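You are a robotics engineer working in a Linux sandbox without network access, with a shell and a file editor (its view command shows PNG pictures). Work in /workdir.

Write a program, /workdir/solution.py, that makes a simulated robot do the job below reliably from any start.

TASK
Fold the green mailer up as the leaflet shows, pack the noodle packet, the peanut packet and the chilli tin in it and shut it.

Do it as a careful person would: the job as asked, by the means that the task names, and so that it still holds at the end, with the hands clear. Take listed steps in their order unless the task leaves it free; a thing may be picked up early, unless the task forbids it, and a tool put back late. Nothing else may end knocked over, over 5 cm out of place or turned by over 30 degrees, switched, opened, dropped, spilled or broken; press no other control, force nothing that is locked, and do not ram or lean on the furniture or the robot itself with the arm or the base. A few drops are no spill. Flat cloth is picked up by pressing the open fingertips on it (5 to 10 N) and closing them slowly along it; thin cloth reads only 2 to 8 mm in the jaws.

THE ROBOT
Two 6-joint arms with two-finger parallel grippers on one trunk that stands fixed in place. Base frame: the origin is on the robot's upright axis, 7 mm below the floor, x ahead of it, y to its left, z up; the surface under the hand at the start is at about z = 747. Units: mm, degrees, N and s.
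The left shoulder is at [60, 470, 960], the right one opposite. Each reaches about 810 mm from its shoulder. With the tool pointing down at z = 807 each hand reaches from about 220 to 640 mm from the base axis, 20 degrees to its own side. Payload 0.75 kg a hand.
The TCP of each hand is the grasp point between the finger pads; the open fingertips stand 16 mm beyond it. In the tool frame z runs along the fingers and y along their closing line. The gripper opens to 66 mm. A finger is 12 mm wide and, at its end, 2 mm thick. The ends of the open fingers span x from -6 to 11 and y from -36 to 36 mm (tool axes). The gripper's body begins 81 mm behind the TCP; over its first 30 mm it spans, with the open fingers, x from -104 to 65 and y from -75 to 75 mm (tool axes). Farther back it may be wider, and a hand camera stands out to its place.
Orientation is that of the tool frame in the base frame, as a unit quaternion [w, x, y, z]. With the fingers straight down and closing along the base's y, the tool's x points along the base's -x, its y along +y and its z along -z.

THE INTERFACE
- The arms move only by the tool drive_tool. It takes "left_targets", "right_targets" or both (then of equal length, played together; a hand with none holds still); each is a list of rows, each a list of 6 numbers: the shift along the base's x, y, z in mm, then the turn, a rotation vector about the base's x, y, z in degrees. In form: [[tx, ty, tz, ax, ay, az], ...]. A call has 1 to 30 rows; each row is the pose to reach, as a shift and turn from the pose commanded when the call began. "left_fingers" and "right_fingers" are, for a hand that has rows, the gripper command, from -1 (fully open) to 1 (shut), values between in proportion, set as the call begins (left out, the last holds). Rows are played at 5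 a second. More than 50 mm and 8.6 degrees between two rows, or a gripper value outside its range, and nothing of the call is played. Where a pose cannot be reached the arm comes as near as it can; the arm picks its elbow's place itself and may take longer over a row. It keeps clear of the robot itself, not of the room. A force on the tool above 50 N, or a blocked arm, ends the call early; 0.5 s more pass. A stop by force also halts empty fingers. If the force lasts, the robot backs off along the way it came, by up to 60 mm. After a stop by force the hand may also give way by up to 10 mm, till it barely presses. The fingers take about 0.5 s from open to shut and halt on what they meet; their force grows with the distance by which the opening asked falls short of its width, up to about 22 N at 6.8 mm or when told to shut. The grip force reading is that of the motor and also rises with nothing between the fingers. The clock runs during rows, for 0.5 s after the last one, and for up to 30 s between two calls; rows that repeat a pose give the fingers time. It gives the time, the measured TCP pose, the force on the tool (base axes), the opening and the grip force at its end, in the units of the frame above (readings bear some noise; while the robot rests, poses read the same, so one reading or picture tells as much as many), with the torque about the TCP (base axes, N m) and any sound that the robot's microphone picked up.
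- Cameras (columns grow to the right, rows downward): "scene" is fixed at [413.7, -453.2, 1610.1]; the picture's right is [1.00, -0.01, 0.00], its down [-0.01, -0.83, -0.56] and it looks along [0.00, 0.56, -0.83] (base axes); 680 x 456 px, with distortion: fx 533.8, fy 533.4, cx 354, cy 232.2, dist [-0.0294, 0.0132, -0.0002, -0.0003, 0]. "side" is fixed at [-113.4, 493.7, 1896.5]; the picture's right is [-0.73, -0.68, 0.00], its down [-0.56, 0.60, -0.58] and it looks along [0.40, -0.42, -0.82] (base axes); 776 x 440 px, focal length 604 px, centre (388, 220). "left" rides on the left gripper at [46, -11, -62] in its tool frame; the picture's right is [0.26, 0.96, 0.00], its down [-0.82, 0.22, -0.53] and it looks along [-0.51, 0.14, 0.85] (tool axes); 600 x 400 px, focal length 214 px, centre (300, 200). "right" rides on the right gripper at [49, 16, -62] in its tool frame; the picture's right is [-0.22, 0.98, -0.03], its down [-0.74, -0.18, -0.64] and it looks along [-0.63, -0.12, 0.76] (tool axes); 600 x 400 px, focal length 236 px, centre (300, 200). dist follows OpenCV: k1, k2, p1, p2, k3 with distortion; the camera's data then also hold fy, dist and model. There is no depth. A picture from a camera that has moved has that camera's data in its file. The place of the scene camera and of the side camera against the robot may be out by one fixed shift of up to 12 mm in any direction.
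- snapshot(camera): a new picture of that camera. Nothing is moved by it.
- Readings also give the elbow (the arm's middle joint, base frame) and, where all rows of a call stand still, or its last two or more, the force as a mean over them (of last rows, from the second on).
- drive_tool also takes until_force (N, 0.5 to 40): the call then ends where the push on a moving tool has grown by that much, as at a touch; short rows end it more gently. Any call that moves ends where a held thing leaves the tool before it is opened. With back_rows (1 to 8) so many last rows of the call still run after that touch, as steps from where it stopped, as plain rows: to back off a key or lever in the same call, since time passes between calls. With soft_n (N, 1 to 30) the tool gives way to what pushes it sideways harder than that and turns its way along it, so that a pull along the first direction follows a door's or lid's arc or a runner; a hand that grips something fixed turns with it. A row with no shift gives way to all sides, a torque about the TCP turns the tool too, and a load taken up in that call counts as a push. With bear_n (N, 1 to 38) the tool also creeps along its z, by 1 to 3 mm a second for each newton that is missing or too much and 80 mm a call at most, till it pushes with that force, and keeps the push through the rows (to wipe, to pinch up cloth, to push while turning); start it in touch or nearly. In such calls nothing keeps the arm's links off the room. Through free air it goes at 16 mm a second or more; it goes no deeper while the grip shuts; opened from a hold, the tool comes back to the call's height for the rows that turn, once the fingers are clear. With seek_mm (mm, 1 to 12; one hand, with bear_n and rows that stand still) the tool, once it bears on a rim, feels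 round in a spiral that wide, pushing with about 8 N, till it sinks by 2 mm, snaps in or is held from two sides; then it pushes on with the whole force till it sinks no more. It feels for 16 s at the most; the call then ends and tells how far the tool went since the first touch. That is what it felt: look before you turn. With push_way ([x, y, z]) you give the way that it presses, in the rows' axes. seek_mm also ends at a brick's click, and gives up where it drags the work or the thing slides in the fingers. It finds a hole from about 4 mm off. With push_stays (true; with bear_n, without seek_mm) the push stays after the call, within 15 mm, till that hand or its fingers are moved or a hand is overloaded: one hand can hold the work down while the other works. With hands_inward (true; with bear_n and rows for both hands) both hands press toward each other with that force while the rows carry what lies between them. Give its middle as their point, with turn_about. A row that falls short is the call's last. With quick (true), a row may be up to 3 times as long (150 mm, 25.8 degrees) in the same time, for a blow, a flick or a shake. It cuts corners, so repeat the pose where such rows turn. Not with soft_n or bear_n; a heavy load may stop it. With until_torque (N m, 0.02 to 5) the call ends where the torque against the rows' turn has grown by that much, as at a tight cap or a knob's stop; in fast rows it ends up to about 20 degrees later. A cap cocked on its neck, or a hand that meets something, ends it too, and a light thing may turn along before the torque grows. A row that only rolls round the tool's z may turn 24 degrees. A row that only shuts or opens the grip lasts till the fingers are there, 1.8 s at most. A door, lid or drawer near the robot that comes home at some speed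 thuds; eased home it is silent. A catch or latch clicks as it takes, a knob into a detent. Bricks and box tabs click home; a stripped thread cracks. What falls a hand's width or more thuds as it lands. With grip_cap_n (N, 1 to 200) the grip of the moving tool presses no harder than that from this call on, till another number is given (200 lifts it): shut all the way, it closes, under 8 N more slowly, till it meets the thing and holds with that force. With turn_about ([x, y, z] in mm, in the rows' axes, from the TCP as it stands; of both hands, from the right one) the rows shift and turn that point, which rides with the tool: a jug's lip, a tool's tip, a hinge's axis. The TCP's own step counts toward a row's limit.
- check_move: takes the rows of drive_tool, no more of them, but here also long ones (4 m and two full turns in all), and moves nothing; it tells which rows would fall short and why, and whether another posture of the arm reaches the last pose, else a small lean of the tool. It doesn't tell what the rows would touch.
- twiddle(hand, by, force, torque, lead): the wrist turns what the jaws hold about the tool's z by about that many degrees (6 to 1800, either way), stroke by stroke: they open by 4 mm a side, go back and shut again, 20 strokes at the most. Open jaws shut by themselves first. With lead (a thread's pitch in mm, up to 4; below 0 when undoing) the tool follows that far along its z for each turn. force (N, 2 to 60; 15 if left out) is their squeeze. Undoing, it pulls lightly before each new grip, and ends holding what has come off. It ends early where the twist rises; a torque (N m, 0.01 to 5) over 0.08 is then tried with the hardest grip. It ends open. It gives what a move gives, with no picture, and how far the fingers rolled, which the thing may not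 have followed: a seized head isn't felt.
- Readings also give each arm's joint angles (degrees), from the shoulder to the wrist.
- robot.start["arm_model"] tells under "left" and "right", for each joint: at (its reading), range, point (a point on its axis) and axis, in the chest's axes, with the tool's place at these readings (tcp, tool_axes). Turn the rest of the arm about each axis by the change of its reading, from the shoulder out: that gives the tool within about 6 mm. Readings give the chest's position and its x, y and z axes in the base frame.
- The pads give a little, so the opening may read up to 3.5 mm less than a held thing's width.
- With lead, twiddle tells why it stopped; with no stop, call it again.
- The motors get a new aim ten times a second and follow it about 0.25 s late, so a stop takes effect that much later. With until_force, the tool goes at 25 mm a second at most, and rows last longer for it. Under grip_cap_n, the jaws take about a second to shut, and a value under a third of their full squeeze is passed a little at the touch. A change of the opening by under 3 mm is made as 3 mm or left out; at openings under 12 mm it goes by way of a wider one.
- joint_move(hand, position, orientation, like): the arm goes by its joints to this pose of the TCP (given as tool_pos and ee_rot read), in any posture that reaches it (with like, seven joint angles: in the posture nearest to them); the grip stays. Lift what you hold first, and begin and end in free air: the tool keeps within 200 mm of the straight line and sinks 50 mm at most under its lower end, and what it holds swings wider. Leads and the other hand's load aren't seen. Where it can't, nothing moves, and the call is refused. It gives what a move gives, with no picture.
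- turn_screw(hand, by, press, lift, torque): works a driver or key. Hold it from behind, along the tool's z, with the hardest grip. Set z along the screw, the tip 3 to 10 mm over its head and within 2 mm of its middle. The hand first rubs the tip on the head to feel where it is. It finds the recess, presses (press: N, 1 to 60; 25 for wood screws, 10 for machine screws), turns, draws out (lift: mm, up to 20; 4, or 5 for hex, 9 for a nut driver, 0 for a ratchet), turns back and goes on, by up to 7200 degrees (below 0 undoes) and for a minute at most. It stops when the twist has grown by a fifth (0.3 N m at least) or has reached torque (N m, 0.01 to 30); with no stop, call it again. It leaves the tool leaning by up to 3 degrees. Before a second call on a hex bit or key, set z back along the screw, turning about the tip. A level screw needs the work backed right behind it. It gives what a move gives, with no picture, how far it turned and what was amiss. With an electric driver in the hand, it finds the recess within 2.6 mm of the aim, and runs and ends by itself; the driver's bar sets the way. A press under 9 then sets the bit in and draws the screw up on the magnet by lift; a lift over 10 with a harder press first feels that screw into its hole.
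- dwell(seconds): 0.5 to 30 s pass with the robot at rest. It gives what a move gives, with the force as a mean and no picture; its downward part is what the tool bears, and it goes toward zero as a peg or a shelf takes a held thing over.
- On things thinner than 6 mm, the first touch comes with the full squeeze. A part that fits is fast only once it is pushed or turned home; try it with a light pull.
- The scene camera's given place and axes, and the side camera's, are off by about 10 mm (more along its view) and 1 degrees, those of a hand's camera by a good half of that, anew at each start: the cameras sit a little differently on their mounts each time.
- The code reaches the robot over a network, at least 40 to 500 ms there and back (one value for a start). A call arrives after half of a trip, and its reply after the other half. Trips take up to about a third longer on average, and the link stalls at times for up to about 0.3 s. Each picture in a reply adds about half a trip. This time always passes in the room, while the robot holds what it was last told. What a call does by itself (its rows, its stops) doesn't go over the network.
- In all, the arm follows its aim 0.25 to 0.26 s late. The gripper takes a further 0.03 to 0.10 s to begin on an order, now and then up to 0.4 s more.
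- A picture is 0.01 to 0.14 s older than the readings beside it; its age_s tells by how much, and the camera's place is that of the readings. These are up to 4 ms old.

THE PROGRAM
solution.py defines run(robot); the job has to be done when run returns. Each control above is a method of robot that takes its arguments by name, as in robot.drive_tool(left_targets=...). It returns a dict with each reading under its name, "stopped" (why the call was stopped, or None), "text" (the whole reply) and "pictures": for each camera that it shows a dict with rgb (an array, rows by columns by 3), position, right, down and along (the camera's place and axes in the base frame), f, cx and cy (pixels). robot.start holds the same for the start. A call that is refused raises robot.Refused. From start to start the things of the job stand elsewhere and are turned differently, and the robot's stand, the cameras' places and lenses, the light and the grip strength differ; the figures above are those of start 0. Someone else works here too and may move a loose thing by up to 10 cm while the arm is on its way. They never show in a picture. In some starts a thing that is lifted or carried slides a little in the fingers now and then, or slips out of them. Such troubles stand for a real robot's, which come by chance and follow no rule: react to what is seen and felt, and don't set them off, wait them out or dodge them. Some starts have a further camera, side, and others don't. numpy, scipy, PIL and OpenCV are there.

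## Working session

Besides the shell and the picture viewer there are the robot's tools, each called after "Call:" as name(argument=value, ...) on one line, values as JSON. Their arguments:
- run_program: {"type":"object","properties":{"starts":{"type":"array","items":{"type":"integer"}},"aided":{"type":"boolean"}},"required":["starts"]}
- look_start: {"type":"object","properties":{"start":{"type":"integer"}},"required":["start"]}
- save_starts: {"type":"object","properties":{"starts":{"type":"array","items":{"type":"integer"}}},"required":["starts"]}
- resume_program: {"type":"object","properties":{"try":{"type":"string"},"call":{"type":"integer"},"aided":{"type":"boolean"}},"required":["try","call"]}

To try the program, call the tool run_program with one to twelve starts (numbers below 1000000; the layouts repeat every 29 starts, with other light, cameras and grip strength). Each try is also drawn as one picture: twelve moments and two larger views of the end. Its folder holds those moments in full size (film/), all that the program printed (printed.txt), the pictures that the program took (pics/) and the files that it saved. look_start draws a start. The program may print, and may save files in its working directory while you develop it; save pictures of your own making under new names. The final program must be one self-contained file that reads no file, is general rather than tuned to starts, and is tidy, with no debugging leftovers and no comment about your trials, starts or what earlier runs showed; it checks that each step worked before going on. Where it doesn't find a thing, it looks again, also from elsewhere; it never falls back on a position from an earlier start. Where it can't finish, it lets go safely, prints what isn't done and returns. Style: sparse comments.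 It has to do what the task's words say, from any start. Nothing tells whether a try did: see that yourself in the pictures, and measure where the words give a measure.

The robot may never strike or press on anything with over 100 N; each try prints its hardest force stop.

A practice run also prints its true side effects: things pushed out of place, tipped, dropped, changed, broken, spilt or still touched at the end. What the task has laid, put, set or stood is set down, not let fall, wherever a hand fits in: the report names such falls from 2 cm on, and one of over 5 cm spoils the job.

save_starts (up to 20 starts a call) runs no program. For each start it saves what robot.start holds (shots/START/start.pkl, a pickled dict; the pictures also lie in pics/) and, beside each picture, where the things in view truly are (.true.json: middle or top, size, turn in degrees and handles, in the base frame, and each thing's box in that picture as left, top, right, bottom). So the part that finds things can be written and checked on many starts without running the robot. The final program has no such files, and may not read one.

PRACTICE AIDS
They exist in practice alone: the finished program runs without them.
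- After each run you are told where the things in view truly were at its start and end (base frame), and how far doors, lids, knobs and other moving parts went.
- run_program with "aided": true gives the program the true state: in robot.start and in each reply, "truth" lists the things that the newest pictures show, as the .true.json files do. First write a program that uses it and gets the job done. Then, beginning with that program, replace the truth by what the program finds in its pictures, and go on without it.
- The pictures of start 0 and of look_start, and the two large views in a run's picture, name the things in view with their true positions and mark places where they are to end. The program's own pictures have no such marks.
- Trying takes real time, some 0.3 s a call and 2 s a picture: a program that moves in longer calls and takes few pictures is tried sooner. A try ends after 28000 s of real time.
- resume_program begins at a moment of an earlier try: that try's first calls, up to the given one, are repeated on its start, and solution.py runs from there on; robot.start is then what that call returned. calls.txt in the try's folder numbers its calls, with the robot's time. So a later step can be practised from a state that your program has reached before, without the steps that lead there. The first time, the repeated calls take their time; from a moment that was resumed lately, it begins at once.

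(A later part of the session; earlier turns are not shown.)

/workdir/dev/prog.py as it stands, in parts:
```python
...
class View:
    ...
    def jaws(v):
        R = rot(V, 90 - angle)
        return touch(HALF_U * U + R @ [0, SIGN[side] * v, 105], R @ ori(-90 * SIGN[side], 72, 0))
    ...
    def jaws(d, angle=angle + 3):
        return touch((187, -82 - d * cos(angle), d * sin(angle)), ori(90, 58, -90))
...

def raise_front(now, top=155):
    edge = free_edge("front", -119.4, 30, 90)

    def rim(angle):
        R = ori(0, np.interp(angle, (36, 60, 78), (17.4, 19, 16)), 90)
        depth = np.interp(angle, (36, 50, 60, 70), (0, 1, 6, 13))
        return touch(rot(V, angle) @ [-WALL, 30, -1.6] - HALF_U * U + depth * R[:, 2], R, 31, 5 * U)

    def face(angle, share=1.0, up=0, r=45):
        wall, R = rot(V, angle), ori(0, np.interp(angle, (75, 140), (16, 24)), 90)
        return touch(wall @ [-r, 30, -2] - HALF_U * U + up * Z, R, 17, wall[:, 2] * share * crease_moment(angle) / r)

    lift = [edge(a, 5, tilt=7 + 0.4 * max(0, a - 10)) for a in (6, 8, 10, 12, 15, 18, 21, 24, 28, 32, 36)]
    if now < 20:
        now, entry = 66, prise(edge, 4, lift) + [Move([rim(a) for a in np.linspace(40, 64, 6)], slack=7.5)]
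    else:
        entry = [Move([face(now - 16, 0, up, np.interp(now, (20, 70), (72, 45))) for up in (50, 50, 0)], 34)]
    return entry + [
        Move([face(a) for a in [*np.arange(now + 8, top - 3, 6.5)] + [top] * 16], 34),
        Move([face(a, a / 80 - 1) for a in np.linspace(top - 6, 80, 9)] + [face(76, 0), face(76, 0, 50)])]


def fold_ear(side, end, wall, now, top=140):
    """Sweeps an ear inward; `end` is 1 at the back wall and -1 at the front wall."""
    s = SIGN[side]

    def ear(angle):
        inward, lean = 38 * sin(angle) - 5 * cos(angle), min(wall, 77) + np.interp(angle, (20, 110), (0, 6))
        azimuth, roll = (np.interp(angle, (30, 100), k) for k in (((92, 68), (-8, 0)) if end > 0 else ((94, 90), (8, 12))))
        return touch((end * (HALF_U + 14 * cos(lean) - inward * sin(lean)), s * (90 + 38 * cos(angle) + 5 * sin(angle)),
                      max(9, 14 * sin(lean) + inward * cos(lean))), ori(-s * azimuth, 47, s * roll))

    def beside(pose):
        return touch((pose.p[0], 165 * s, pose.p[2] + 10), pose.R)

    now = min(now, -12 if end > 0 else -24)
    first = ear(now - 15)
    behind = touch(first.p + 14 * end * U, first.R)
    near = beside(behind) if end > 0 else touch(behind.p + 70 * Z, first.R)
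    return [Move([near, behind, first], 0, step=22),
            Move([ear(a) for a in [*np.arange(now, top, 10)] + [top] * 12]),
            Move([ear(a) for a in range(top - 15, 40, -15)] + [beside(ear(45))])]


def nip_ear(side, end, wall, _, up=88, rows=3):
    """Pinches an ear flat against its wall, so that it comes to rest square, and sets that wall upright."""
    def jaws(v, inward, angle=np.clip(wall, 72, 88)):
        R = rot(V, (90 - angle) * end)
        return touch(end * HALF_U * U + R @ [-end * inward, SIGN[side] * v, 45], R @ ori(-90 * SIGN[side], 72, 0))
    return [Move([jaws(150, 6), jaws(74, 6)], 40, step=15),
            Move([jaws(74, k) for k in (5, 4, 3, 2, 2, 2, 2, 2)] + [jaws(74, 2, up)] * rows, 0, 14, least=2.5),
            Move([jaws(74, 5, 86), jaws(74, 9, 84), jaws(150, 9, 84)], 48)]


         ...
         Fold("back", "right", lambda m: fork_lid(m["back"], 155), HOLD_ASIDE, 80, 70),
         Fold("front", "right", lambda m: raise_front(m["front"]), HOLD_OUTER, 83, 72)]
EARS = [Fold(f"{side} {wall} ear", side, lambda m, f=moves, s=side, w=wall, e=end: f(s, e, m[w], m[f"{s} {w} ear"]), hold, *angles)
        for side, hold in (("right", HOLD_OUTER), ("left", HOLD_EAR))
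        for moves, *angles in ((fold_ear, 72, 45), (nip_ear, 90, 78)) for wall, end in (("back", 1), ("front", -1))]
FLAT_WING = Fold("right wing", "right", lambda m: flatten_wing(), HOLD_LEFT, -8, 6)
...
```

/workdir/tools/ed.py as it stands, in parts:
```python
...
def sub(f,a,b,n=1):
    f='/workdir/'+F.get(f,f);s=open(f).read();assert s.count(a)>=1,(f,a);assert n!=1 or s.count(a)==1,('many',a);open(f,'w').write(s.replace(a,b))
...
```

```bash
cd /workdir && cat src/1_arms.py
```

```text
"""Folds the green mailer, packs the three goods in it and shuts it.

Units are mm, degrees and N. The mailer's frame has its origin in the middle of the base panel,
u toward the lid and v to the left. A hand's pose is that of its shut fingertips.
"""
import re
from collections import namedtuple
from contextlib import suppress
from itertools import product

import cv2
import numpy as np
from scipy.signal import fftconvolve
from scipy.spatial import cKDTree
from scipy.spatial.distance import cdist
from scipy.spatial.transform import Rotation

X, Y, Z = np.eye(3)
U, V = X, Y
SIGN = {"left": 1, "right": -1}
OTHER = {"left": "right", "right": "left"}
Pose = namedtuple("Pose", "p R push", defaults=(np.zeros(6),))


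class Stuck(Exception):
    """A step cannot go on."""


def sin(deg):
    return np.sin(np.radians(deg))


def cos(deg):
    return np.cos(np.radians(deg))


def atan2(y, x):
    return np.degrees(np.arctan2(y, x))


def norm(v):
    return np.linalg.norm(v, axis=-1)


def unit(v):
    return v / (norm(v)[..., None] + 1e-12)


def rot(axis, deg):
    x, y, z = axis
    K = np.array([[0, -z, y], [z, 0, -x], [-y, x, 0]], float)
    a = np.radians(deg)[..., None, None]
    return np.eye(3) + np.sin(a) * K + (1 - np.cos(a)) * (K @ K)


def turned(R, v):
    return (R @ np.asarray(v)[..., None])[..., 0]


def expm(deg):
    return rot(unit(deg), norm(deg))


def logm(R):
    return Rotation.from_matrix(R).as_rotvec(degrees=True)


def ori(azimuth, tilt, roll):
    """Fingers tilted from straight down toward an azimuth; at roll 0 they close on a level line."""
    return rot(Z, azimuth) @ rot(Y, -tilt) @ rot(Z, roll) @ np.diag([-1.0, 1, -1])


def touch(point, R, finger=0, force=(0, 0, 0)):
    """The pose in which the fingertip that is `finger` mm along the closing line pushes on a point."""
    lever = R[:, 1] * finger
    return Pose(np.asarray(point, float) - lever, R, np.r_[force, np.cross(lever, force)])


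def between(a, b, step, turn):
    w = logm(b.R @ a.R.T)
    n = int(max(1, np.ceil(norm(b.p - a.p) / step), np.ceil(norm(w) / turn)))
    return [Pose(a.p + (b.p - a.p) * k, expm(w * k) @ a.R, a.push + (b.push - a.push) * k)
            for k in np.arange(1, n + 1) / n]


# ---------------------------------------------------------------- arms

JOINTS = [0, 1, 3, 4, 5, 6]
TIP = np.array([3.5, 0.0, 15.5])
STIFFNESS = np.radians([70e3, 175e3, 240e3, 60e3, 135e3, 14e3])
FRICTION = np.array([0.26, 0.66, 0.42, 0.2, 0.15, 0.35])
SAG = np.array([[0, 3.6, 0, 0, 0, 0], [0, 1.45, 1.8, 0, 0, 0], [0, 0.9, 0.9, 2.6, 1.9, 0], [0, 0, 0, 0, 0, -1.8]])

# Balls (x, y, z, radius) about the TCP that cover a finger and the rest of the hand.
FINGER = np.array([(3.5, 1, 11, 5), (3.5, 2, 1, 8), (-2, 5, -12, 9), (9, 5, -12, 9), (-6, 10, -28, 12),
                   (13, 10, -28, 12), (-9, 15, -46, 16), (16, 15, -46, 16), (-7, 20, -65, 18), (14, 20, -65, 18)])
PALM = np.array([(x, y, -88, 19) for x in (-9, 22) for y in range(-60, 61, 30)]
                + [(-92, 0, -108, 24), (-92, 0, -130, 24), (-70, 0, -108, 24), (-50, 0, -128, 26)]
                + [(0, 0, z, 38) for z in (-130, -165, -200)])


class Chain:
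    """The kinematics of one arm; every method takes arrays of postures or poses too."""

    def __init__(self, start, side):
        model = start["arm_model"][side]
        origin = np.array(start["chest position"])
        self.at = np.array(model["at"])[JOINTS]
        self.low, self.high = np.array(model["range"])[JOINTS].T
        self.points = np.array(model["point"])[JOINTS] + origin
        self.axes = unit(np.array(model["axis"])[JOINTS])
        self.tcp = np.array(model["tcp"]) + origin
        self.R = Rotation.from_matrix(np.array(model["tool_axes"]).T).as_matrix()
        tcp, self.level, points, axes = self.fk(np.array([0, 0, 90.0, 0, 0, 0]))
        self.shoulder = points[1]
        self.upper, self.fore = points[2] - points[1], points[4] - points[2]
        self.length = norm(self.upper) + norm(self.fore)
        self.hand = (tcp - points[4]) @ self.level
        self.signs = np.sign(axes[range(6), [2, 1, 1, 0, 1, 0]])

    def fk(self, q):
        """The TCP's place and axes, and a point on each joint's axis and its direction."""
        R, t = np.broadcast_to(np.eye(3), q.shape[:-1] + (3, 3)), np.zeros(3)
        points, axes = [], []
        for j, (point, axis) in enumerate(zip(self.points, self.axes)):
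            points.append(R @ point + t)
            axes.append(R @ axis)
            R = R @ rot(axis, q[..., j] - self.at[j])
            t = points[-1] - R @ point
        return R @ self.tcp + t, R @ self.R, np.stack(points, -2), np.stack(axes, -2)

    def steps(self, a, b):
        """How many rows it takes from one posture to another."""
        ends = [Pose(*self.fk(q)[:2]) for q in (a, b)]
        return max(len(between(*ends, 45, 8)), int(abs(b[3] - a[3]) / 7) + 1)

    def ik(self, p, R):
        """Both postures of the wrist, along the first axis."""
        w = p - R @ self.hand - self.shoulder
        a, b, c = norm(self.upper), norm(self.fore), norm(w)
        yaw, rise = atan2(w[..., 1], w[..., 0]), np.arcsin(w[..., 2] / c)
        upper = rise + np.arccos(np.clip((a * a + c * c - b * b) / (2 * a * c), -1, 1))
        fore = rise - np.arccos(np.clip((b * b + c * c - a * a) / (2 * b * c), -1, 1))
        lift = atan2(self.upper[2], self.upper[0]) - np.degrees(upper)
        pitch = atan2(self.fore[2], self.fore[0]) - np.degrees(fore)
        M = np.swapaxes(rot(Z, yaw) @ rot(Y, pitch), -1, -2) @ R @ self.level.T
        bend = np.degrees(np.arccos(np.clip(M[..., 0, 0], -1, 1)))
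        return self.signs * np.array([
            np.stack([yaw, lift, 90 + pitch - lift, atan2(s * M[..., 1, 0], -s * M[..., 2, 0]), s * bend,
                      atan2(s * M[..., 0, 1], s * M[..., 0, 2])], -1) for s in (1, -1)])


class Arm:
    """One arm with its joint offsets, sag, friction and give."""

    def __init__(self, start, side):
        self.side = side
        self.chain = Chain(start, side)
        self.offset = np.zeros(6)
        self.carried = np.zeros((0, 4))
        self.overloads = 0
        self.read(start)
        self.rest()
        p, R = self.chain.fk(self.q)[:2]
        self.lens = (np.array(start["pictures"][side]["position"]) - p) @ R

    def read(self, reply):
        rounded = np.array(reply[self.side + "_joint angles"])[JOINTS]
        p, _, points, axes = self.chain.fk(rounded)
        J = np.radians(np.cross(axes, p - points)).T
        self.q = rounded + J.T @ np.linalg.solve(J @ J.T + np.eye(3), reply[self.side + "_tool_pos"] - p)
        self.width, self.felt = reply[self.side + "_width"], norm(reply[self.side + "_contact_force"])

    def note(self, state):
        self.q_aim, self.q_cmd, self.lead, self.push = state

    def rest(self):
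        self.note((self.q, self.q - self.sag(self.q), np.zeros(6), np.zeros(6)))

    def pinches(self):
        return 0.5 < self.width < 25

    def sag(self, q):
        p, R, points, axes = self.chain.fk(q)
        links = [points[2] - points[1], points[4] - points[2], p - points[4], 100 * R[:, 0]]
        return np.sum(np.cross(links, -1e-3 * Z) @ axes.T * SAG, 0)

    def give(self, q, push):
        p, R, points, axes = self.chain.fk(q)
        return (np.cross(axes, p + R @ TIP - points) @ push[:3] + axes @ push[3:]) / STIFFNESS

    def digs(self, q, way):
        """Whether the drag on a fingertip that slides along the table wedges it against the table."""
        p, R, points, axes = self.chain.fk(q)
        lever = np.cross(axes, p + R @ TIP - points)
        return lever[:, 2] / STIFFNESS @ lever @ (way - 0.02 * Z) > 0

    def load(self):
        """The force with which the hand pushes, from how far its joints trail their aims."""
        p, R, points, axes = self.chain.fk(self.q)
        lever = np.cross(axes, p + R @ TIP - points) / (STIFFNESS * FRICTION)[:, None]
        trail = self.q_aim + self.give(self.q_aim, self.push) - self.q
        return np.linalg.lstsq(lever, trail / FRICTION, rcond=None)[0]

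    def tip_at(self, q):
        p, R = self.chain.fk(q + self.offset)[:2]
        return Pose(p + R @ TIP, R)

    def pose(self):
        return self.tip_at(self.q)

    def aim(self):
        return self.tip_at(self.q_aim)._replace(push=self.push)

    def postures(self, p, R):
        return self.chain.ik(p - R @ TIP, R) - self.offset

    def ease(self, p, R):
        """For each posture of the wrist, the joint path through the poses and its room to the joints' limits."""
        q = np.unwrap(self.postures(p, R), period=360, axis=-2)
        room = np.minimum(q - self.chain.low, self.chain.high - q).min(-2)
        rolls = np.maximum(room[..., [3, 5]].min(-1), (12 - 1.5 * np.abs(q[..., 4]).min(-1)).clip(-10))
        reach = self.chain.length - norm(p - R @ (TIP + self.chain.hand) - self.chain.shoulder).max(-1)
        return q, np.minimum(np.minimum(rolls, reach / 2), room[..., [0, 1, 2, 4]].min(-1))

    def solve(self, pose, near):
        """The posture for a pose; at gimbal lock or a joint's limit the hand's direction gives way a little."""
        q, stiff, rest = near, np.full(6, 0.05), near
        for _ in range(6):
            p, R, points, axes = self.chain.fk(q + self.offset)
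            tip, inside = p + R @ TIP, q.clip(self.chain.low + 1.5, self.chain.high - 1.5)
            stiff, rest = np.where(q == inside, stiff, 30), np.where(q == inside, rest, inside)
            J = np.vstack([np.radians(np.cross(axes, tip - points)).T, axes.T, np.diag(stiff)])
            error = np.r_[pose.p - tip, logm(pose.R @ R.T), stiff * (rest - q)]
            q = q + np.linalg.lstsq(J, error, rcond=None)[0].clip(-15, 15)
        if norm(error[:6]) > 9:
            raise Stuck(f"the {self.side} hand does not reach {np.round(pose.p)}")
        return q

    def follow(self, poses):
        """The joint path through the poses that goes on from the present posture."""
        path = [(self.q_aim, self.push)]
        for pose in poses:
            path.append((self.solve(pose, path[-1][0]), pose.push))
        return path[1:]

    def commands(self, path):
        """Motor aims that lead each joint by its friction and hold it up against its sag."""
        out, lead = [], self.lead
        at = self.q_aim + self.give(self.q_aim, self.push) if self.push.any() else self.q
        for q, push in path:
            free = q + self.give(q, push)
            moves = np.abs(free - at) > 0.04
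            lead, at = np.where(moves, np.sign(free - at), lead), np.where(moves, free, at)
            out.append((q, free - self.sag(q) + lead * FRICTION, lead, push))
        return out

    def balls(self, q, width=None):
        """Middles and radii of balls that cover the fingers, the hand, its load and the arm."""
        p, R, points, _ = self.chain.fk(q + self.offset)
        finger = FINGER + [0, (self.width if width is None else width) / 2, 0, 0]
        hand = np.vstack([finger, finger * [1, -1, 1, 1], PALM, [*self.lens - 8 * Z, 25], self.carried])
        shares = np.linspace(0, 0.84, 6)[:, None]
        links = [points[..., [a], :] * (1 - shares) + points[..., [b], :] * shares for a, b in ((2, 4), (2, 1))]
        middles = [p[..., None, :] + hand[:, :3] @ np.swapaxes(R, -1, -2), links[0], links[1][..., 1:4, :]]
        return np.concatenate(middles, -2), np.r_[hand[:, 3], np.full(9, 48.0)]


class Body:
    """Drives both arms along joint paths."""

    def __init__(self, robot):
        self.robot = robot
        self.arms = {side: Arm(robot.start, side) for side in SIGN}
        self.clicks = 0

    def take(self, reply):
        self.clicks += str(reply.get("heard")).count("click")
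        for arm in self.arms.values():
            arm.read(reply)
        return reply

    def swing(self, side, q, push=np.zeros(6)):
        """Goes to a posture on a straight line in joint space."""
        arm = self.arms[side]
        state = arm.commands([(q, push)])[0]
        p, R = arm.chain.fk(state[1])[:2]
        try:
            reply = self.take(self.robot.joint_move(
                hand=side, position=p.tolist(), like=np.insert(state[1], 2, 0).tolist(),
                orientation=np.roll(Rotation.from_matrix(R).as_quat(), 1).tolist()))
        except self.robot.Refused:
            return self.play({side: [(k, push) for k in np.linspace(arm.q_aim, q, int(norm(q - arm.q_aim) / 4) + 2)]})
        if reply["stopped"]:
            for arm in self.arms.values():
                arm.rest()
            raise Stuck(f"the {side} arm met something")
        arm.note(state)

    def rows(self, paths):
        """For each row and hand the state that it leads to, in steps that the robot's solver can follow."""
        count = max(map(len, paths.values()))
        plans = {s: self.arms[s].commands(path + path[-1:] * (count - len(path))) for s, path in paths.items()}
        rows, last = [], {s: self.arms[s].q_cmd for s in plans}
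        for i in range(count):
            goals = {s: plan[i][1] for s, plan in plans.items()}
            parts = max(self.arms[s].chain.steps(last[s], goals[s]) for s in plans)
            for k in np.arange(1, parts + 1) / parts:
                rows.append({s: (plan[i][0], last[s] + k * (goals[s] - last[s]), *plan[i][2:]) for s, plan in plans.items()})
            last = goals
        return rows

    def drive(self, rows, **args):
        """Plays rows in one call; tells how many were played and what ended it early."""
        for s in rows[0]:
            p, R = self.arms[s].chain.fk(np.array([self.arms[s].q_cmd] + [row[s][1] for row in rows]))[:2]
            args[s + "_targets"] = np.c_[p[1:] - p[0], logm(R[1:] @ R[0].T)].tolist()
        try:
            reply = self.take(self.robot.drive_tool(**args))
        except self.robot.Refused as refusal:
            raise Stuck(refusal) from None
        stopped = reply["stopped"] or "".join(reply[key] for key in reply if "out of reach" in key)
        played = int(re.findall(r"\d+|$", stopped)[0] or 1) if stopped else len(rows)
        for s, state in rows[:played][-1].items():
            self.arms[s].note(state)
        for s in self.arms if reply["stopped"] else rows[0] if stopped else ():
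            self.arms[s].rest()
            self.arms[s].overloads += f"{s} hand): the force" in stopped
        return played, stopped

    def play(self, paths, widths=None, cap=None):
        """Plays joint paths, a row a point; the jaws go to `widths` with at most the force `cap`."""
        rows, halts = self.rows(paths), 0
        still = {s: [(arm.q_aim, arm.push)] for s, arm in self.arms.items()}
        args = {s + "_fingers": float(np.clip(1 - w / 33, -1, 1)) for s, w in (widths or {}).items()}
        if args:
            args["grip_cap_n"] = cap or 200
        while rows:
            played, stopped = self.drive(rows[:30], **args)
            last, rows, args, halts = rows[-1:], rows[played:], {}, halts + bool(stopped)
            if halts > 3 or stopped and not re.search("left the tool|from this posture", stopped):
                raise Stuck(stopped)
            if stopped:
                rows = self.rows({**still, **{s: [row[s][::3] for row in rows or last] for s in last[0]}})
```

```bash
cd /workdir && cat src/5_cell.py; cat tools/build.py; ls dev tools; cat tools/ed.py
```

```text
# ---------------------------------------------------------------- looking and getting about

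def key_poses(moves):
    """A few poses that stand for the moves, as arrays."""
    kept = moves[0].poses[:1]
    for move in moves:
        for pose in move.poses:
            if norm(pose.p - kept[-1].p) + 2 * norm(logm(pose.R.T @ kept[-1].R)) > (4 if pose is move.poses[-1] else 24):
                kept += between(kept[-1], pose, 60, 16)
    return Pose(np.array([pose.p for pose in kept]), np.array([pose.R for pose in kept]))


class Cell(Body):
    """The robot with what it has seen on the table."""

    def __init__(self, robot):
        super().__init__(robot)
        self.cameras = {name: Camera(self.arms.get(name)) for name in robot.start["pictures"]}
        self.first = {name: View(self.cameras[name], data) for name, data in robot.start["pictures"].items()}
        self.fixed = [name for name in self.cameras if name not in self.arms]
        self.mailer = None
        self.table = None
        self.blocks = {"platform": PLATFORM, "mast": MAST}
        self.margin = 45
        self.rng = np.random.default_rng(0)

    def snapshot(self, name):
        return self.robot.snapshot(camera=name)["pictures"][name]

    def view(self, name):
        view = View(self.cameras[name], self.snapshot(name))
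        for arm in self.arms.values():
            if arm.side != name:
                view.hide(*arm.balls(arm.q))
        return view

    def gauge(self, side):
        """A function of postures that gives the arm's balls and their gaps to table, other arm, card and things."""
        arm, other, card = self.arms[side], self.arms[OTHER[side]], self.mailer.cloud()
        raised, (others, sizes) = cKDTree(card[card[:, 2] > self.mailer["z"] + 6]), other.balls(other.q)

        def gaps(q, width=None):
            middles, radii = arm.balls(q, width)
            distances = [np.minimum(middles[..., 2] - self.mailer["z"] - CLUTTER, -SPACE.distance(middles)),
                         (cdist(middles.reshape(-1, 3), others) - sizes).min(1).reshape(middles.shape[:-1]),
                         raised.query(middles, distance_upper_bound=120)[0].clip(0, 120) - CARD]
            return middles, np.stack(distances + [b.distance(middles) for b in self.blocks.values()], -1) - radii[:, None]
        return gaps

    def waypoint(self, arm, ends):
        """A random posture: one of the ends drawn back, or a scattered mix of both."""
        if self.rng.random() < 0.4:
            q = ends[self.rng.integers(2)]
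            p, R, _ = arm.tip_at(q)
            away = self.rng.random(3) ** 2 @ [250 * Z, -120 * R[:, 2], 150 * SIGN[arm.side] * Y]
            q = min(arm.postures(p + away, R), key=lambda near: norm(near - q))
        else:
            shares = self.rng.uniform(-0.5, 1.5, 2).clip(0, 1).repeat(3)
            q = ends[0] + shares * (ends[1] - ends[0]) + self.rng.normal(size=6) * self.rng.uniform(3, 35)
        q = q.clip(arm.chain.low + 8, arm.chain.high - 8)
        x, y, z = arm.chain.fk(q)[0]
        return q if 120 < x < 720 and abs(y) < 580 and z < 1200 and q[2] < 160 else self.waypoint(arm, ends)

    def route(self, side, goal, direct=True):
        """Postures that lead to the goal clear of everything; near either end its own gaps are enough."""
        arm, gaps = self.arms[side], self.gauge(side)
        ends = [gaps(q) for q in (arm.q, goal)]

        def advance(a, b):
            q = np.linspace(a, b, int(np.abs(b - a) @ [0.5, 0.5, 0.4, 0.2, 0.2, 0.1]) + 3)
            middles, gap = gaps(q)
            need = np.min([g - 4 + 0.2 * norm(middles - m)[..., None] for m, g in ends], 0)
            free = (gap >= np.minimum(need, self.margin)).all((1, 2))
            return b if free.all() else q[int(0.7 * free.argmin())]

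        def shortened(path):
            if len(path) == 1:
                return []
            k = next(k for k in range(len(path) - 1, 0, -1) if k == 1 or advance(path[0], path[k]) is path[k])
            return [path[k]] + shortened(path[k:])

        if direct and advance(arm.q, goal) is goal:
            return [goal]
        trees, found = ([[arm.q]], [[goal]]), []
        for i in range(600):
            target, paths = self.waypoint(arm, (arm.q, goal)), {}
            for k in (i % 2, 1 - i % 2):
                paths[k] = min(trees[k], key=lambda path: norm(path[-1] - target))
                reached, target = target, advance(paths[k][-1], target)
                if norm(target - paths[k][-1]) > 3:
                    trees[k].append(paths[k] + [target])
            if reached is target:
                path = paths[0] + [target] + paths[1][::-1]
                found.append(shortened(path) if direct else path[1:2] + shortened(path[1:]))
            if found and i > 40:
                return min(found, key=lambda path: np.sum(norm(np.diff([arm.q] + path, axis=0)) + 40))
        raise Stuck(f"the {side} arm has no free way")

    def travel(self, side, goal, tries=3):
        arm = self.arms[side]
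        try:
            stops = self.route(side, goal, tries == 3)
            while stops:
                tips = arm.chain.fk(np.linspace(arm.q_aim, stops[0], 9))[0]
                if norm(tips - np.linspace(tips[0], tips[-1], 9)).max() > 130 or tips[:, 2].min() < tips[::8, 2].min() - 25:
                    stops.insert(0, (arm.q_aim + stops[0]) / 2)
                else:
                    self.swing(side, stops.pop(0))
        except Stuck:
            if tries == 1:
                raise
            self.travel(side, goal, tries - 1)

    def park(self, side):
        q = self.arms[side].postures(np.array([340, 440 * SIGN[side], 960]), ori(0, 0, 0))
        q = q[np.abs(q[:, 3]).argmin()]
        if norm(q - self.arms[side].q) > 5:
            self.travel(side, q)

    def viewpoints(self, side, target, heights, slant, aside=(14, 14), count=900):
        """Free postures in which a hand's camera has the target in the part of its picture beside the fingers."""
        arm, view = self.arms[side], self.first[side]
        tip = arm.tip_at(view.q)
        at = target + np.c_[self.rng.uniform(-slant, slant, (count, 2)), np.ones(count)] * self.rng.uniform(*heights, (count, 1))
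        along = unit(target - at)
        right = unit(np.cross(self.rng.normal(size=(count, 3)), along))
        R = np.stack([right, np.cross(along, right), along], 2) @ rot(X, -self.rng.uniform(*aside, count)) @ view.R.T @ tip.R
        q, room = arm.ease((at + R @ tip.R.T @ (tip.p - view.p))[:, None], R[:, None])
        q = q[(room > 12) & (R[:, 2, 2] < -0.35) & (np.abs(q[..., 0, 0]) < 95), 0]
        middles, gaps = self.gauge(side)(q)
        p, R = arm.chain.fk(q)[:2]
        lens = (p + R @ arm.lens)[:, None]
        behind_arm = np.sum(unit(middles[:, -9:] - lens) * unit(target - lens), 2).max(1) > cos(55)
        return q[(gaps.min((1, 2)) > self.margin) & ~behind_arm]

    def telling_postures(self, side, count):
        """The postures whose pictures of the blank tell most about an arm's joint offsets."""
        arm, view = self.arms[side], self.first[side]
        middle = self.mailer.to_base(touch((50, 20 * SIGN[side], 0), np.eye(3))).p
        postures = self.viewpoints(side, middle, (140, 300), 0.8)
        p, R, points, axes = arm.chain.fk(postures + arm.offset)
        lens, own = (p + R @ arm.lens)[:, None], np.swapaxes(R, 1, 2)
        blank = np.broadcast_to(self.mailer.twists()[:4], (len(p), 4, 6))
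        T = np.concatenate([twist(axes, points), slide(own), twist(own, lens), blank], 1)
        blur = (norm(lens - middle)[..., None] / 220) ** 1.5
        J = np.concatenate([T[..., :3] / 0.003, (T[..., 3:] + np.cross(T[..., :3], lens)) / blur], 2)
        gains, known, chosen = J @ np.swapaxes(J, 1, 2), np.diag(np.r_[view.camera.spread, 9, 9, 9, 2] ** -2.0), []
        for _ in range(min(count, len(p))):
            worth = np.linalg.slogdet(known + gains)[1]
            worth[chosen] = -np.inf
            chosen.append(worth.argmax())
            known = known + gains[chosen[-1]]
        return list(postures[chosen])

    def first_sight(self, views):
        """Finds the blank, the leaflet and the board, and corrects the cameras roughly."""
        fixed = [view for view in views if not view.camera.arm]
        self.mailer = find_blank(fixed, TABLE) or find_blank(views, TABLE) or self.mailer
        if not self.mailer:
            raise Stuck("the mailer is not in sight")
        frames = self.mailer.frames()
        for view in views:
            def cover(offset):
                view.camera.fix[:6] = offset
                view.place()
                return view.cover(*frames)
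            if view.camera.arm:
                cover(climb(cover, view.camera.fix[:6].copy(), [0, 0, 0, 4, 4, 4], 3))
        self.adjust(views, (20, 12, 8, 5, 3, 3))

    def adjust(self, views, reaches):
        spread = np.r_[30, 30, 8, 5, np.zeros(len(STATE) - 4)]
        agree = fit(views, self.mailer, spread, reaches, self.cameras.values())[0]
        wide = [view for view in views if view.p[2] > self.mailer["z"] + 300]
        for name, find in (("leaflet", find_leaflet), ("board", find_board)):
            block = find(wide, self.mailer["z"] - CARD / 2)
            if block:
                self.blocks[name] = block
        return agree

    def calibrate(self):
        """Learns the errors of arms and cameras from pictures of the flat blank."""
        views = list(self.first.values())
        self.first_sight(views)
        self.park("left")
        for _ in range(3):
            for side in ("right", "left"):
                arm, postures = self.arms[side], self.telling_postures(side, 8)
                while postures:
                    postures.sort(key=lambda q: norm(q - arm.q))
                    self.travel(side, postures.pop(0))
                    views.append(self.view(side))
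                self.park(side)
            before = self.mailer.cloud()
            last = self.look()
            if norm(self.mailer.cloud() - before).max() < 4:
                break
            views = last
        if np.median(self.adjust(views + last, (30, 20, 12, 8, 5, 3, 3))) < 60 or not {"leaflet", "board"} <= set(self.blocks):
            raise Stuck("the cameras do not show the table well enough")
        self.seek(GOODS, GOODS)
        self.survey()

    def survey(self):
        """Notes how near the table surely comes, from the board on it and the blank, which may jut over its edge."""
        board, y = self.blocks["board"], np.arange(-900, 901, 30)
        corners = oblong(*2 * board.half[:2]) @ board.R[:2, :2].T + board.middle[:2]
        lying = np.vstack([self.mailer.cloud()[:, :2] + (30, 0), corners - (10, 0)])
        self.table = y, (lying[:, :1] + 0.1 * np.abs(lying[:, 1:] - y)).min(0)
        self.margin = 22

    def overhang(self, points):
        return np.interp(points[..., 1], *self.table) - points[..., 0]

    def step_back(self, side):
        """Takes a hand to where it sees the mailer well and hides little of it."""
        arm, middle = self.arms[side], self.mailer.state[:3] + 50 * Z
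        postures = self.viewpoints(side, middle, (220, 320), 1.1)
        balls, cost = arm.balls(postures)[0] - middle, norm(postures - arm.q)
        for name in self.fixed:
            cost += 2 * (220 - norm(np.cross(balls, unit(self.first[name].p - middle))).min(1)).clip(0)
        self.travel(side, postures[cost.argmin()]) if len(postures) else self.park(side)

    def look(self, *creases):
        """Finds the mailer again, and measures the named creases and the walls that still spring."""
        high = [side for side, arm in self.arms.items() if arm.pose().p[2] > self.mailer["z"] + 150]
        views = [self.view(name) for name in self.fixed + high]
        seen, share, doubt = locate(views, self.mailer, creases)
        if doubt > 1 or share < 0.75:
            views += [self.view(side) for side in SIGN if side not in high]
            seen, share, _ = locate(views, self.mailer, creases)
        for enough in (0.72, 0.62, 0.55):
            if share < enough:
                seen, share = max((seen, share), locate(views, self.mailer, creases, self.rng)[:2], key=lambda k: k[1])
        if share < 0.5:
            raise Stuck("the mailer does not look as it should")
        self.mailer.state[:] = seen.state
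        return views

    def spot(self, view, good, middle, reach, least):
        """Looks for a good on the table, the board and the mailer's floor, and notes where it is."""
        grid = np.insert(level_grid(middle[:2] - reach, middle[:2] + reach, 2), 2, self.mailer["z"] - CARD / 2, 2)
        grid[..., 2] += THICK + BOARD * (self.blocks["board"].distance(grid) < 0) + CARD * self.mailer.holds(grid)
        block, score = find_good(view, good, grid, 2)
        if score > least:
            self.blocks[good.name] = block

    def seek(self, needed, goods):
        """Looks for the goods with the left hand's camera, from above the board and on toward the mailer."""
        known = [self.blocks.pop(good.name, None) for good in goods]
        board = self.blocks["board"]
        ends = board.half[:2].max() * board.R[:, board.half[:2].argmax()] / 2
        targets = [board.middle + k for k in (0, ends, -ends, (self.mailer.state[:3] - board.middle) / 2)]
        for target in [(known[0] or board).middle, *targets, self.mailer.state[:3]] * 2:
            postures = self.viewpoints("left", target, (210, 290), 0.45, (0, 18))[:25]
            if len(postures):
                self.travel("left", postures[norm(postures - self.arms["left"].q).argmin()])
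                view = self.view("left")
                for good in goods:
                    self.spot(view, good, target, 280, 0.8)
            if all(good.name in self.blocks for good in needed):
                return
        raise Stuck(f"the {next(good.name for good in needed if good.name not in self.blocks)} is not in sight")
import glob,sys
parts=[open(f).read().rstrip('\n') for f in sorted(glob.glob('/workdir/src/[0-9]*.py'))]
code='\n\n\n'.join(parts)+'\n'
open('/workdir/dev/prog.py','w').write(code)
if len(sys.argv)>1:
    tail='' if sys.argv[1]=='final' else '\n\n'+'\n'.join(sys.argv[2:])+'\n'+open('/workdir/dev/tail.py').read()
    open('/workdir/solution.py','w').write(code+tail)
dev:
__pycache__
exp.py
fold.py
geo.py
kin.py
lab.py
lib0.py
motion.py
prog.py
shut_ok.py
steps.py
t.py
tail.py
vis.py

tools:
board.py
build.py
bundle0.py
calib1.py
calib2.py
call.py
dry.py
ed.py
first.py
grip.py
layouts.py
leaf0.py
log.py
lookbench.py
looks.py
low.py
map.py
mock.py
montage.py
raw.py
rect.py
rollseq.py
sag.py
seat.py
series.py
spot.py
st.py
stiff.py
stiff2.py
sweep.py
tab.py
tops.py
views.py
zoom.py
F=dict(A='src/1_arms.py',O='src/2_model.py',S='src/3_sight.py',M='src/4_moves.py',C='src/5_cell.py',J='src/6_job.py',T='dev/tail.py')
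def sub(f,a,b,n=1):
    f='/workdir/'+F.get(f,f);s=open(f).read();assert s.count(a)>=1,(f,a);assert n!=1 or s.count(a)==1,('many',a);open(f,'w').write(s.replace(a,b))
def cut(f,a,b,new):
    """replace from a up to (not including) b"""
    f='/workdir/'+F.get(f,f);s=open(f).read();i=s.index(a);k=s.index(b,i+1) if b else len(s);open(f,'w').write(s[:i]+new+s[k:])
```

```bash
cd /workdir && python3 - <<'E'
import sys; sys.path.insert(0,'tools')
from ed import *
sub('M','def raise_front(now, top=155):','def raise_front(now, top=154):')
sub('M','def fold_ear(side, end, wall, now, top=140):','def fold_ear(side, end, wall, now, top=124):')
sub('M','def nip_ear(side, end, wall, _, up=88, rows=3):','def nip_ear(side, end, wall, _):')
sub('M','[jaws(74, 2, up)] * rows','[jaws(74, 2, 90)] * 4')
sub('M','HOLD_OUTER, 83, 72)]','HOLD_OUTER, 86, 79)]')
sub('M','((fold_ear, 72, 45), (nip_ear, 90, 78))','((fold_ear, 66, 45), (nip_ear, 90, 78))')
sub('M','now = min(now, -12 if end > 0 else -24)','now = min(now, -12 if end > 0 else -30)')
E
python3 tools/build.py && (python3 tools/dry.py 4 5 & python3 tools/dry.py 20 8; wait) 2>&1 | tail -40; cat dev/tail.py
```

```text
20 / / 10>379,-56,0 / 10>377,-65,1 / / / / / 10>372,-72,-3 / | 652s 103h cpu75
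4 / 3>259,-223,-9 10>298,-233,-7 10>301,-228,-3 / 10>378,-239,5 / 10>342,-272,7(0:j13) 10>403,-241,8 10>316,-290,20 10>367,-244,8 / 10>317,-229,-1 20>338,-137,-20 / 10>353,-135,-13 / 10>363,-128,-32(0:j12 2:j12) / 10>384,-119,-2 / / | 759s 105h cpu109
5 / 2>325,-218,5 / 10>384,-231,13 / 10>354,-258,9 10>400,-237,7 10>357,-261,30 10>371,-236,9 / 10>322,-220,2 20>324,-135,-5 / 10>340,-120,-15 10>358,-122,-14 / 10>363,-108,-26 / 10>360,-105,-7 / / | 711s 100h cpu93
8 / 2.1>361,-260,-1(1:j1-3 card:boar4) 10>381,-255,5(1:j1-3 card:boar4) 10>390,-264,4 / 10>457,-253,17(1:j11 card:boar4) / 2>416,-257,17 10>406,-260,15 -(0:j1-1 0:nood-3) 10>390,-258,5(0:j13) 10>434,-259,41 10>406,-260,12 / 10>524,-40,-11 20>535,-3,-11 / 10>540,-4,-25(card:boar4) -(card:boar4) -(card:boar4) / 10>535,41,-1 / 10>539,58,13 10>546,26,-16 / 10>449,-165,-5(1:j14) / | 878s 146h cpu135
import glob as _glob, pickle as _pickle, time as _time, traceback as _tb, sys as _sys
np.set_printoptions(precision=0, suppress=True, linewidth=200)
_NAMES = {'front wall': 'front', 'back wall': 'back', 'lid': 'lid', 'tuck flap': 'tuck'}
for _a in SIGN:
    for _k, _v in {'outer wall': 'outer', 'wall top': 'top', 'inner wall': 'inner', 'front ear': 'front ear', 'back ear': 'back ear', 'lid wing': 'wing'}.items():
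        _NAMES[_a + ' ' + _k] = _a + ' ' + _v
_short = lambda k: k.replace('left ', 'L').replace('right ', 'R').replace('front ear', 'fe').replace('back ear', 'be')
_i = lambda v: ','.join('%.0f' % x for x in np.ravel(v)).replace('-0,', '0,')
_log = open('log.txt', 'w', buffering=1)
_print = print
def print(*a):
    _print(str(a[0])[:150]); _log.write('PRINT ' + str(a[0]) + '\n')
def _pack(o):
    if isinstance(o, Block): return ('Block', tuple(o))
    if isinstance(o, Pose): return ('Pose', tuple(o))
    if isinstance(o, Mailer): return ('Mailer', o.state.copy())
    if isinstance(o, dict): return ('dict', {k: _pack(v) for k, v in o.items()})
    return ('', _pickle.loads(_pickle.dumps(o)))
def _unpack(t):
    k, v = t
    return Block(*v) if k == 'Block' else Pose(*v) if k == 'Pose' else Mailer(v) if k == 'Mailer' else {a: _unpack(b) for a, b in v.items()} if k == 'dict' else v
class Dev(Job):
    n0 = 0; t = 0; M = None; bias = np.zeros(4)
    def __init__(s, robot):
        s.A = {}; s.shown = {}; s.things = {}; s.saved = []
        super().__init__(robot); s.truth(robot.start)
    def n(s): return s.robot._n - 1 + s.n0
    def truth(s, r):
        s.t = r.get('time_s', s.t)
        for t in r.get('truth') or []:
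            if t['name'] == 'green mailer': s.M = np.r_[t['centre'], (t['yaw'] + 270) % 360 - 180, t['tilt']]
            elif t['name'][13:] in _NAMES and 'now' in t: s.A[_NAMES[t['name'][13:]]] = t['now']
            elif 'mailer' not in t['name']: s.things[t['name'][:6]] = np.r_[t['centre'], t.get('yaw', 0), t.get('tilt', 0)]
    def news(s):
        o = ''
        for k, v in [('M', s.M), *s.A.items(), *[t for t in s.things.items() if len(t[0]) < 7 and (s.M is None or norm(t[1][:2] - s.M[:2]) > 60 or len(s.arms['left'].carried))]]:
            if v is not None and np.abs(v - s.shown.get(k, 0)).max() >= 2: s.shown[k] = v; o += f' {_short(k)}={_i(v)}'
        return o
    def say(s, text):
        _log.write(f'#{s.n()} {s.t:.0f}s {text}{s.news()}\n')
        if s.mailer and text[0] not in '!?':
            with open('spots.pkl', 'ab') as f: _pickle.dump((s.n(), s.dump()), f)
    def peek(s):
        for c in s.cameras: s.view(c)
        s.say('PEEK ' + ' '.join(f'{_short(k)}:{s.A[k]:.0f}' for k in ('front', 'back', 'left top', 'right top') if k in s.A))
    def take(s, r):
        s.truth(r); super().take(r)
        if r.get('heard') or r.get('stopped'): s.say(f"! {r.get('heard') or ''} {r.get('stopped') or ''}")
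        odd = [l for l in r['text'].split('\n') if not re.match(r'(left_|right_|time_s|chest|truth|heard|stops so far|\w+ joints allow|$)', l)]
        if odd and not r.get('stopped'): s.say('? ' + ' / '.join(odd)[:400])
        return r
    def snapshot(s, name):
        r = s.robot.snapshot(camera=name); s.truth(r); v = r['pictures'][name]
        if globals().get('KEEP', 1):
            d = dict(r['pictures'][name]); d['rgb'] = cv2.imencode('.png', np.asarray(d['rgb'], np.uint8))[1]
            with open('views.pkl', 'ab') as f:
                _pickle.dump(dict(n=s.n(), name=name, data=d, q={h: a.q for h, a in s.arms.items()}, w={h: a.width for h, a in s.arms.items()}, fix={k: c.fix.copy() for k, c in s.cameras.items()}, cast=s.cameras[name].cast,
                                  state=s.mailer and s.mailer.state.copy(), M=s.M, A=dict(s.A), things=dict(s.things)), f)
        return v
    def hand(s, h):
        a = s.arms[h]; p = s.mailer.from_base(a.pose()).p; R = rot(Z, -s.mailer['yaw'])
        return f"{h[0]}({_i(p)}) e({_i(p - s.mailer.from_base(a.aim()).p)}) L({_i(R @ a.load())}) w{a.width:.0f}" + (f" F{a.felt:.0f}" if a.felt > 30 else "")
    def res(s, k=""):
        s.view("scene"); s.say(f"RES {k} " + " ".join("%.1f" % s.A.get(n, 0) for n in ("front", "back", "left outer", "left top", "left inner")))
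    def play(s, *a, **k):
        if _sys.exc_info()[0] is s.robot.Refused: s.n0 -= 1; s.say('! refused')
        return super().play(*a, **k)
    def act(s, side, move):
        try: return super().act(side, move)
        finally: s.say('  ' + s.hand(side))
    def travel(s, side, goal, *a, **k):
        n = s.n(); super().travel(side, goal, *a, **k); s.say(f'  go{s.n() - n} ' + s.hand(side))
    def look(s, *c, **k):
        b = s.mailer.state[:4].copy(); r = super().look(*c, **k); m = s.mailer.state[:4]
        s.say(f"look ({_i(m)}) d({_i(m - b)})" + (f" err({_i(m - s.M[:4] - s.bias)})" if s.M is not None else '') + ''.join(f" {_short(k)}:{s.mailer[k]:.0f}/{s.A.get(k, np.nan):.0f}" for k in c + tuple(k for k in ('front', 'back') if k not in c and abs(s.mailer[k] - s.A.get(k, np.nan)) > 2.5))); return r
    def crease(s, fold, *a, **k): s.say(f'CREASE {fold.name}'); return super().crease(fold, *a, **k)
    def best_place(s, *a, **k):
        r = super().best_place(*a, **k); r is None or s.say(f'PLACE ({_i(r)})'); return r
    def spot(s, view, good, *a):
        global find_good
        f = find_good; got = []; find_good = lambda *k: got.append(f(*k)) or got[0]
        try: super().spot(view, good, *a)
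        finally: find_good = f
        b, score = got[0]; t = s.things.get(good.name[:6])
        s.say(f"spot {good.name[:6]} ({_i(b.middle)}) {score:.2f}" + ('' if t is None else f" err({_i(b.middle - t[:3] - s.bias[:3])},{(atan2(b.R[1, 0], b.R[0, 0]) - t[3] + 90) % 180 - 90:.0f})"))
    def calibrate(s):
        super().calibrate()
        if s.M is not None: s.bias = s.mailer.state[:4] - s.M[:4]
        s.say('CAL bias ' + ' '.join('%.1f' % x for x in s.bias) + ''.join(f"\n   {k} " + ' '.join('%.1f' % x for x in c.fix[0 if c.arm else 6:]) for k, c in s.cameras.items()))
    def dump(s):
        own = {k: _pack(v) for k, v in s.__dict__.items() if k not in ('robot', 'arms', 'cameras', 'saved', 'n0', 'first')}
        return own, {h: {k: _pack(v) for k, v in a.__dict__.items() if k not in ('chain', 'offset')} for h, a in s.arms.items()}, {k: {a: _pack(b) for a, b in c.__dict__.items() if a != 'arm'} for k, c in s.cameras.items()}
    def load(s, d):
        s.__dict__.update({k: _unpack(v) for k, v in d[0].items()})
        for h, a in s.arms.items(): a.__dict__.update({k: _unpack(v) for k, v in d[1][h].items()})
        for k, c in s.cameras.items():
            c.fix[:] = d[2][k]['fix'][1]; c.__dict__.update({a: _unpack(b) for a, b in d[2][k].items() if a != 'fix'})
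        for v in s.first.values(): v.place()
def run(robot):
    t0 = _time.time(); marks = {}; first = 0; resume = globals().get('RESUME')
    if resume:
        start, marks = _pickle.load(open(_glob.glob(f'/workdir/runs/{resume[0]}{"" if "_" in resume[0] else "_*"}/marks.pkl')[0], 'rb'))
        now, robot.start, first = robot.start, start, resume[1]
    job = Dev(robot)
    if resume:
        if len(resume) > 2:
            with open(_glob.glob(f'/workdir/runs/{resume[0]}{"" if "_" in resume[0] else "_*"}/spots.pkl')[0], 'rb') as f:
                while f.peek(1):
                    spot = _pickle.load(f)
                    if spot[0] == resume[2]: marks[first] = spot
        job.load(marks[first][1]); job.n0 = marks[first][0] - job.n()
        if not isinstance(job.table, tuple): job.table = (np.array([-900, 900]), np.full(2, job.table[:, 0].min() - 5))
        if 'push' not in job.__dict__ and job.holder: job.push = job.arms[job.holder].push
        marks = {k: v for k, v in marks.items() if k <= first}
    try:
        for i, (name, step) in list(enumerate(job.steps()))[first:globals().get('LAST', 99) + 1]:
            marks[i] = job.n(), job.dump(); _pickle.dump((robot.start, marks), open('marks.pkl', 'wb'))
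            job.say(f'STEP {i} {name}'); globals().get('TRY', lambda j: step())(job)
            if 'TRY' in globals(): break
        marks[i + 1] = job.n(), job.dump(); _pickle.dump((robot.start, marks), open('marks.pkl', 'wb'))
    except Stuck as e: print(f'STUCK step {i}: {e}')
    except Exception: _log.write(_tb.format_exc()); _print(_tb.format_exc()[-500:])
    if 'LAST' not in globals() and 'TRY' not in globals():
        try: job.clear_hands()
        except Exception: _log.write(_tb.format_exc())
    print(f"marks {' '.join(f'{k}:{v[0]}' for k, v in marks.items())} sim {job.t:.0f} real {_time.time() - t0:.0f}")
```

```bash
cd /workdir && python3 tools/build.py dev && tail -3 solution.py | cut -c1-100 && grep -c RESUME solution.py
```

```text
        try: job.clear_hands()
        except Exception: _log.write(_tb.format_exc())
    print(f"marks {' '.join(f'{k}:{v[0]}' for k, v in marks.items())} sim {job.t:.0f} real {_time.ti
1
```

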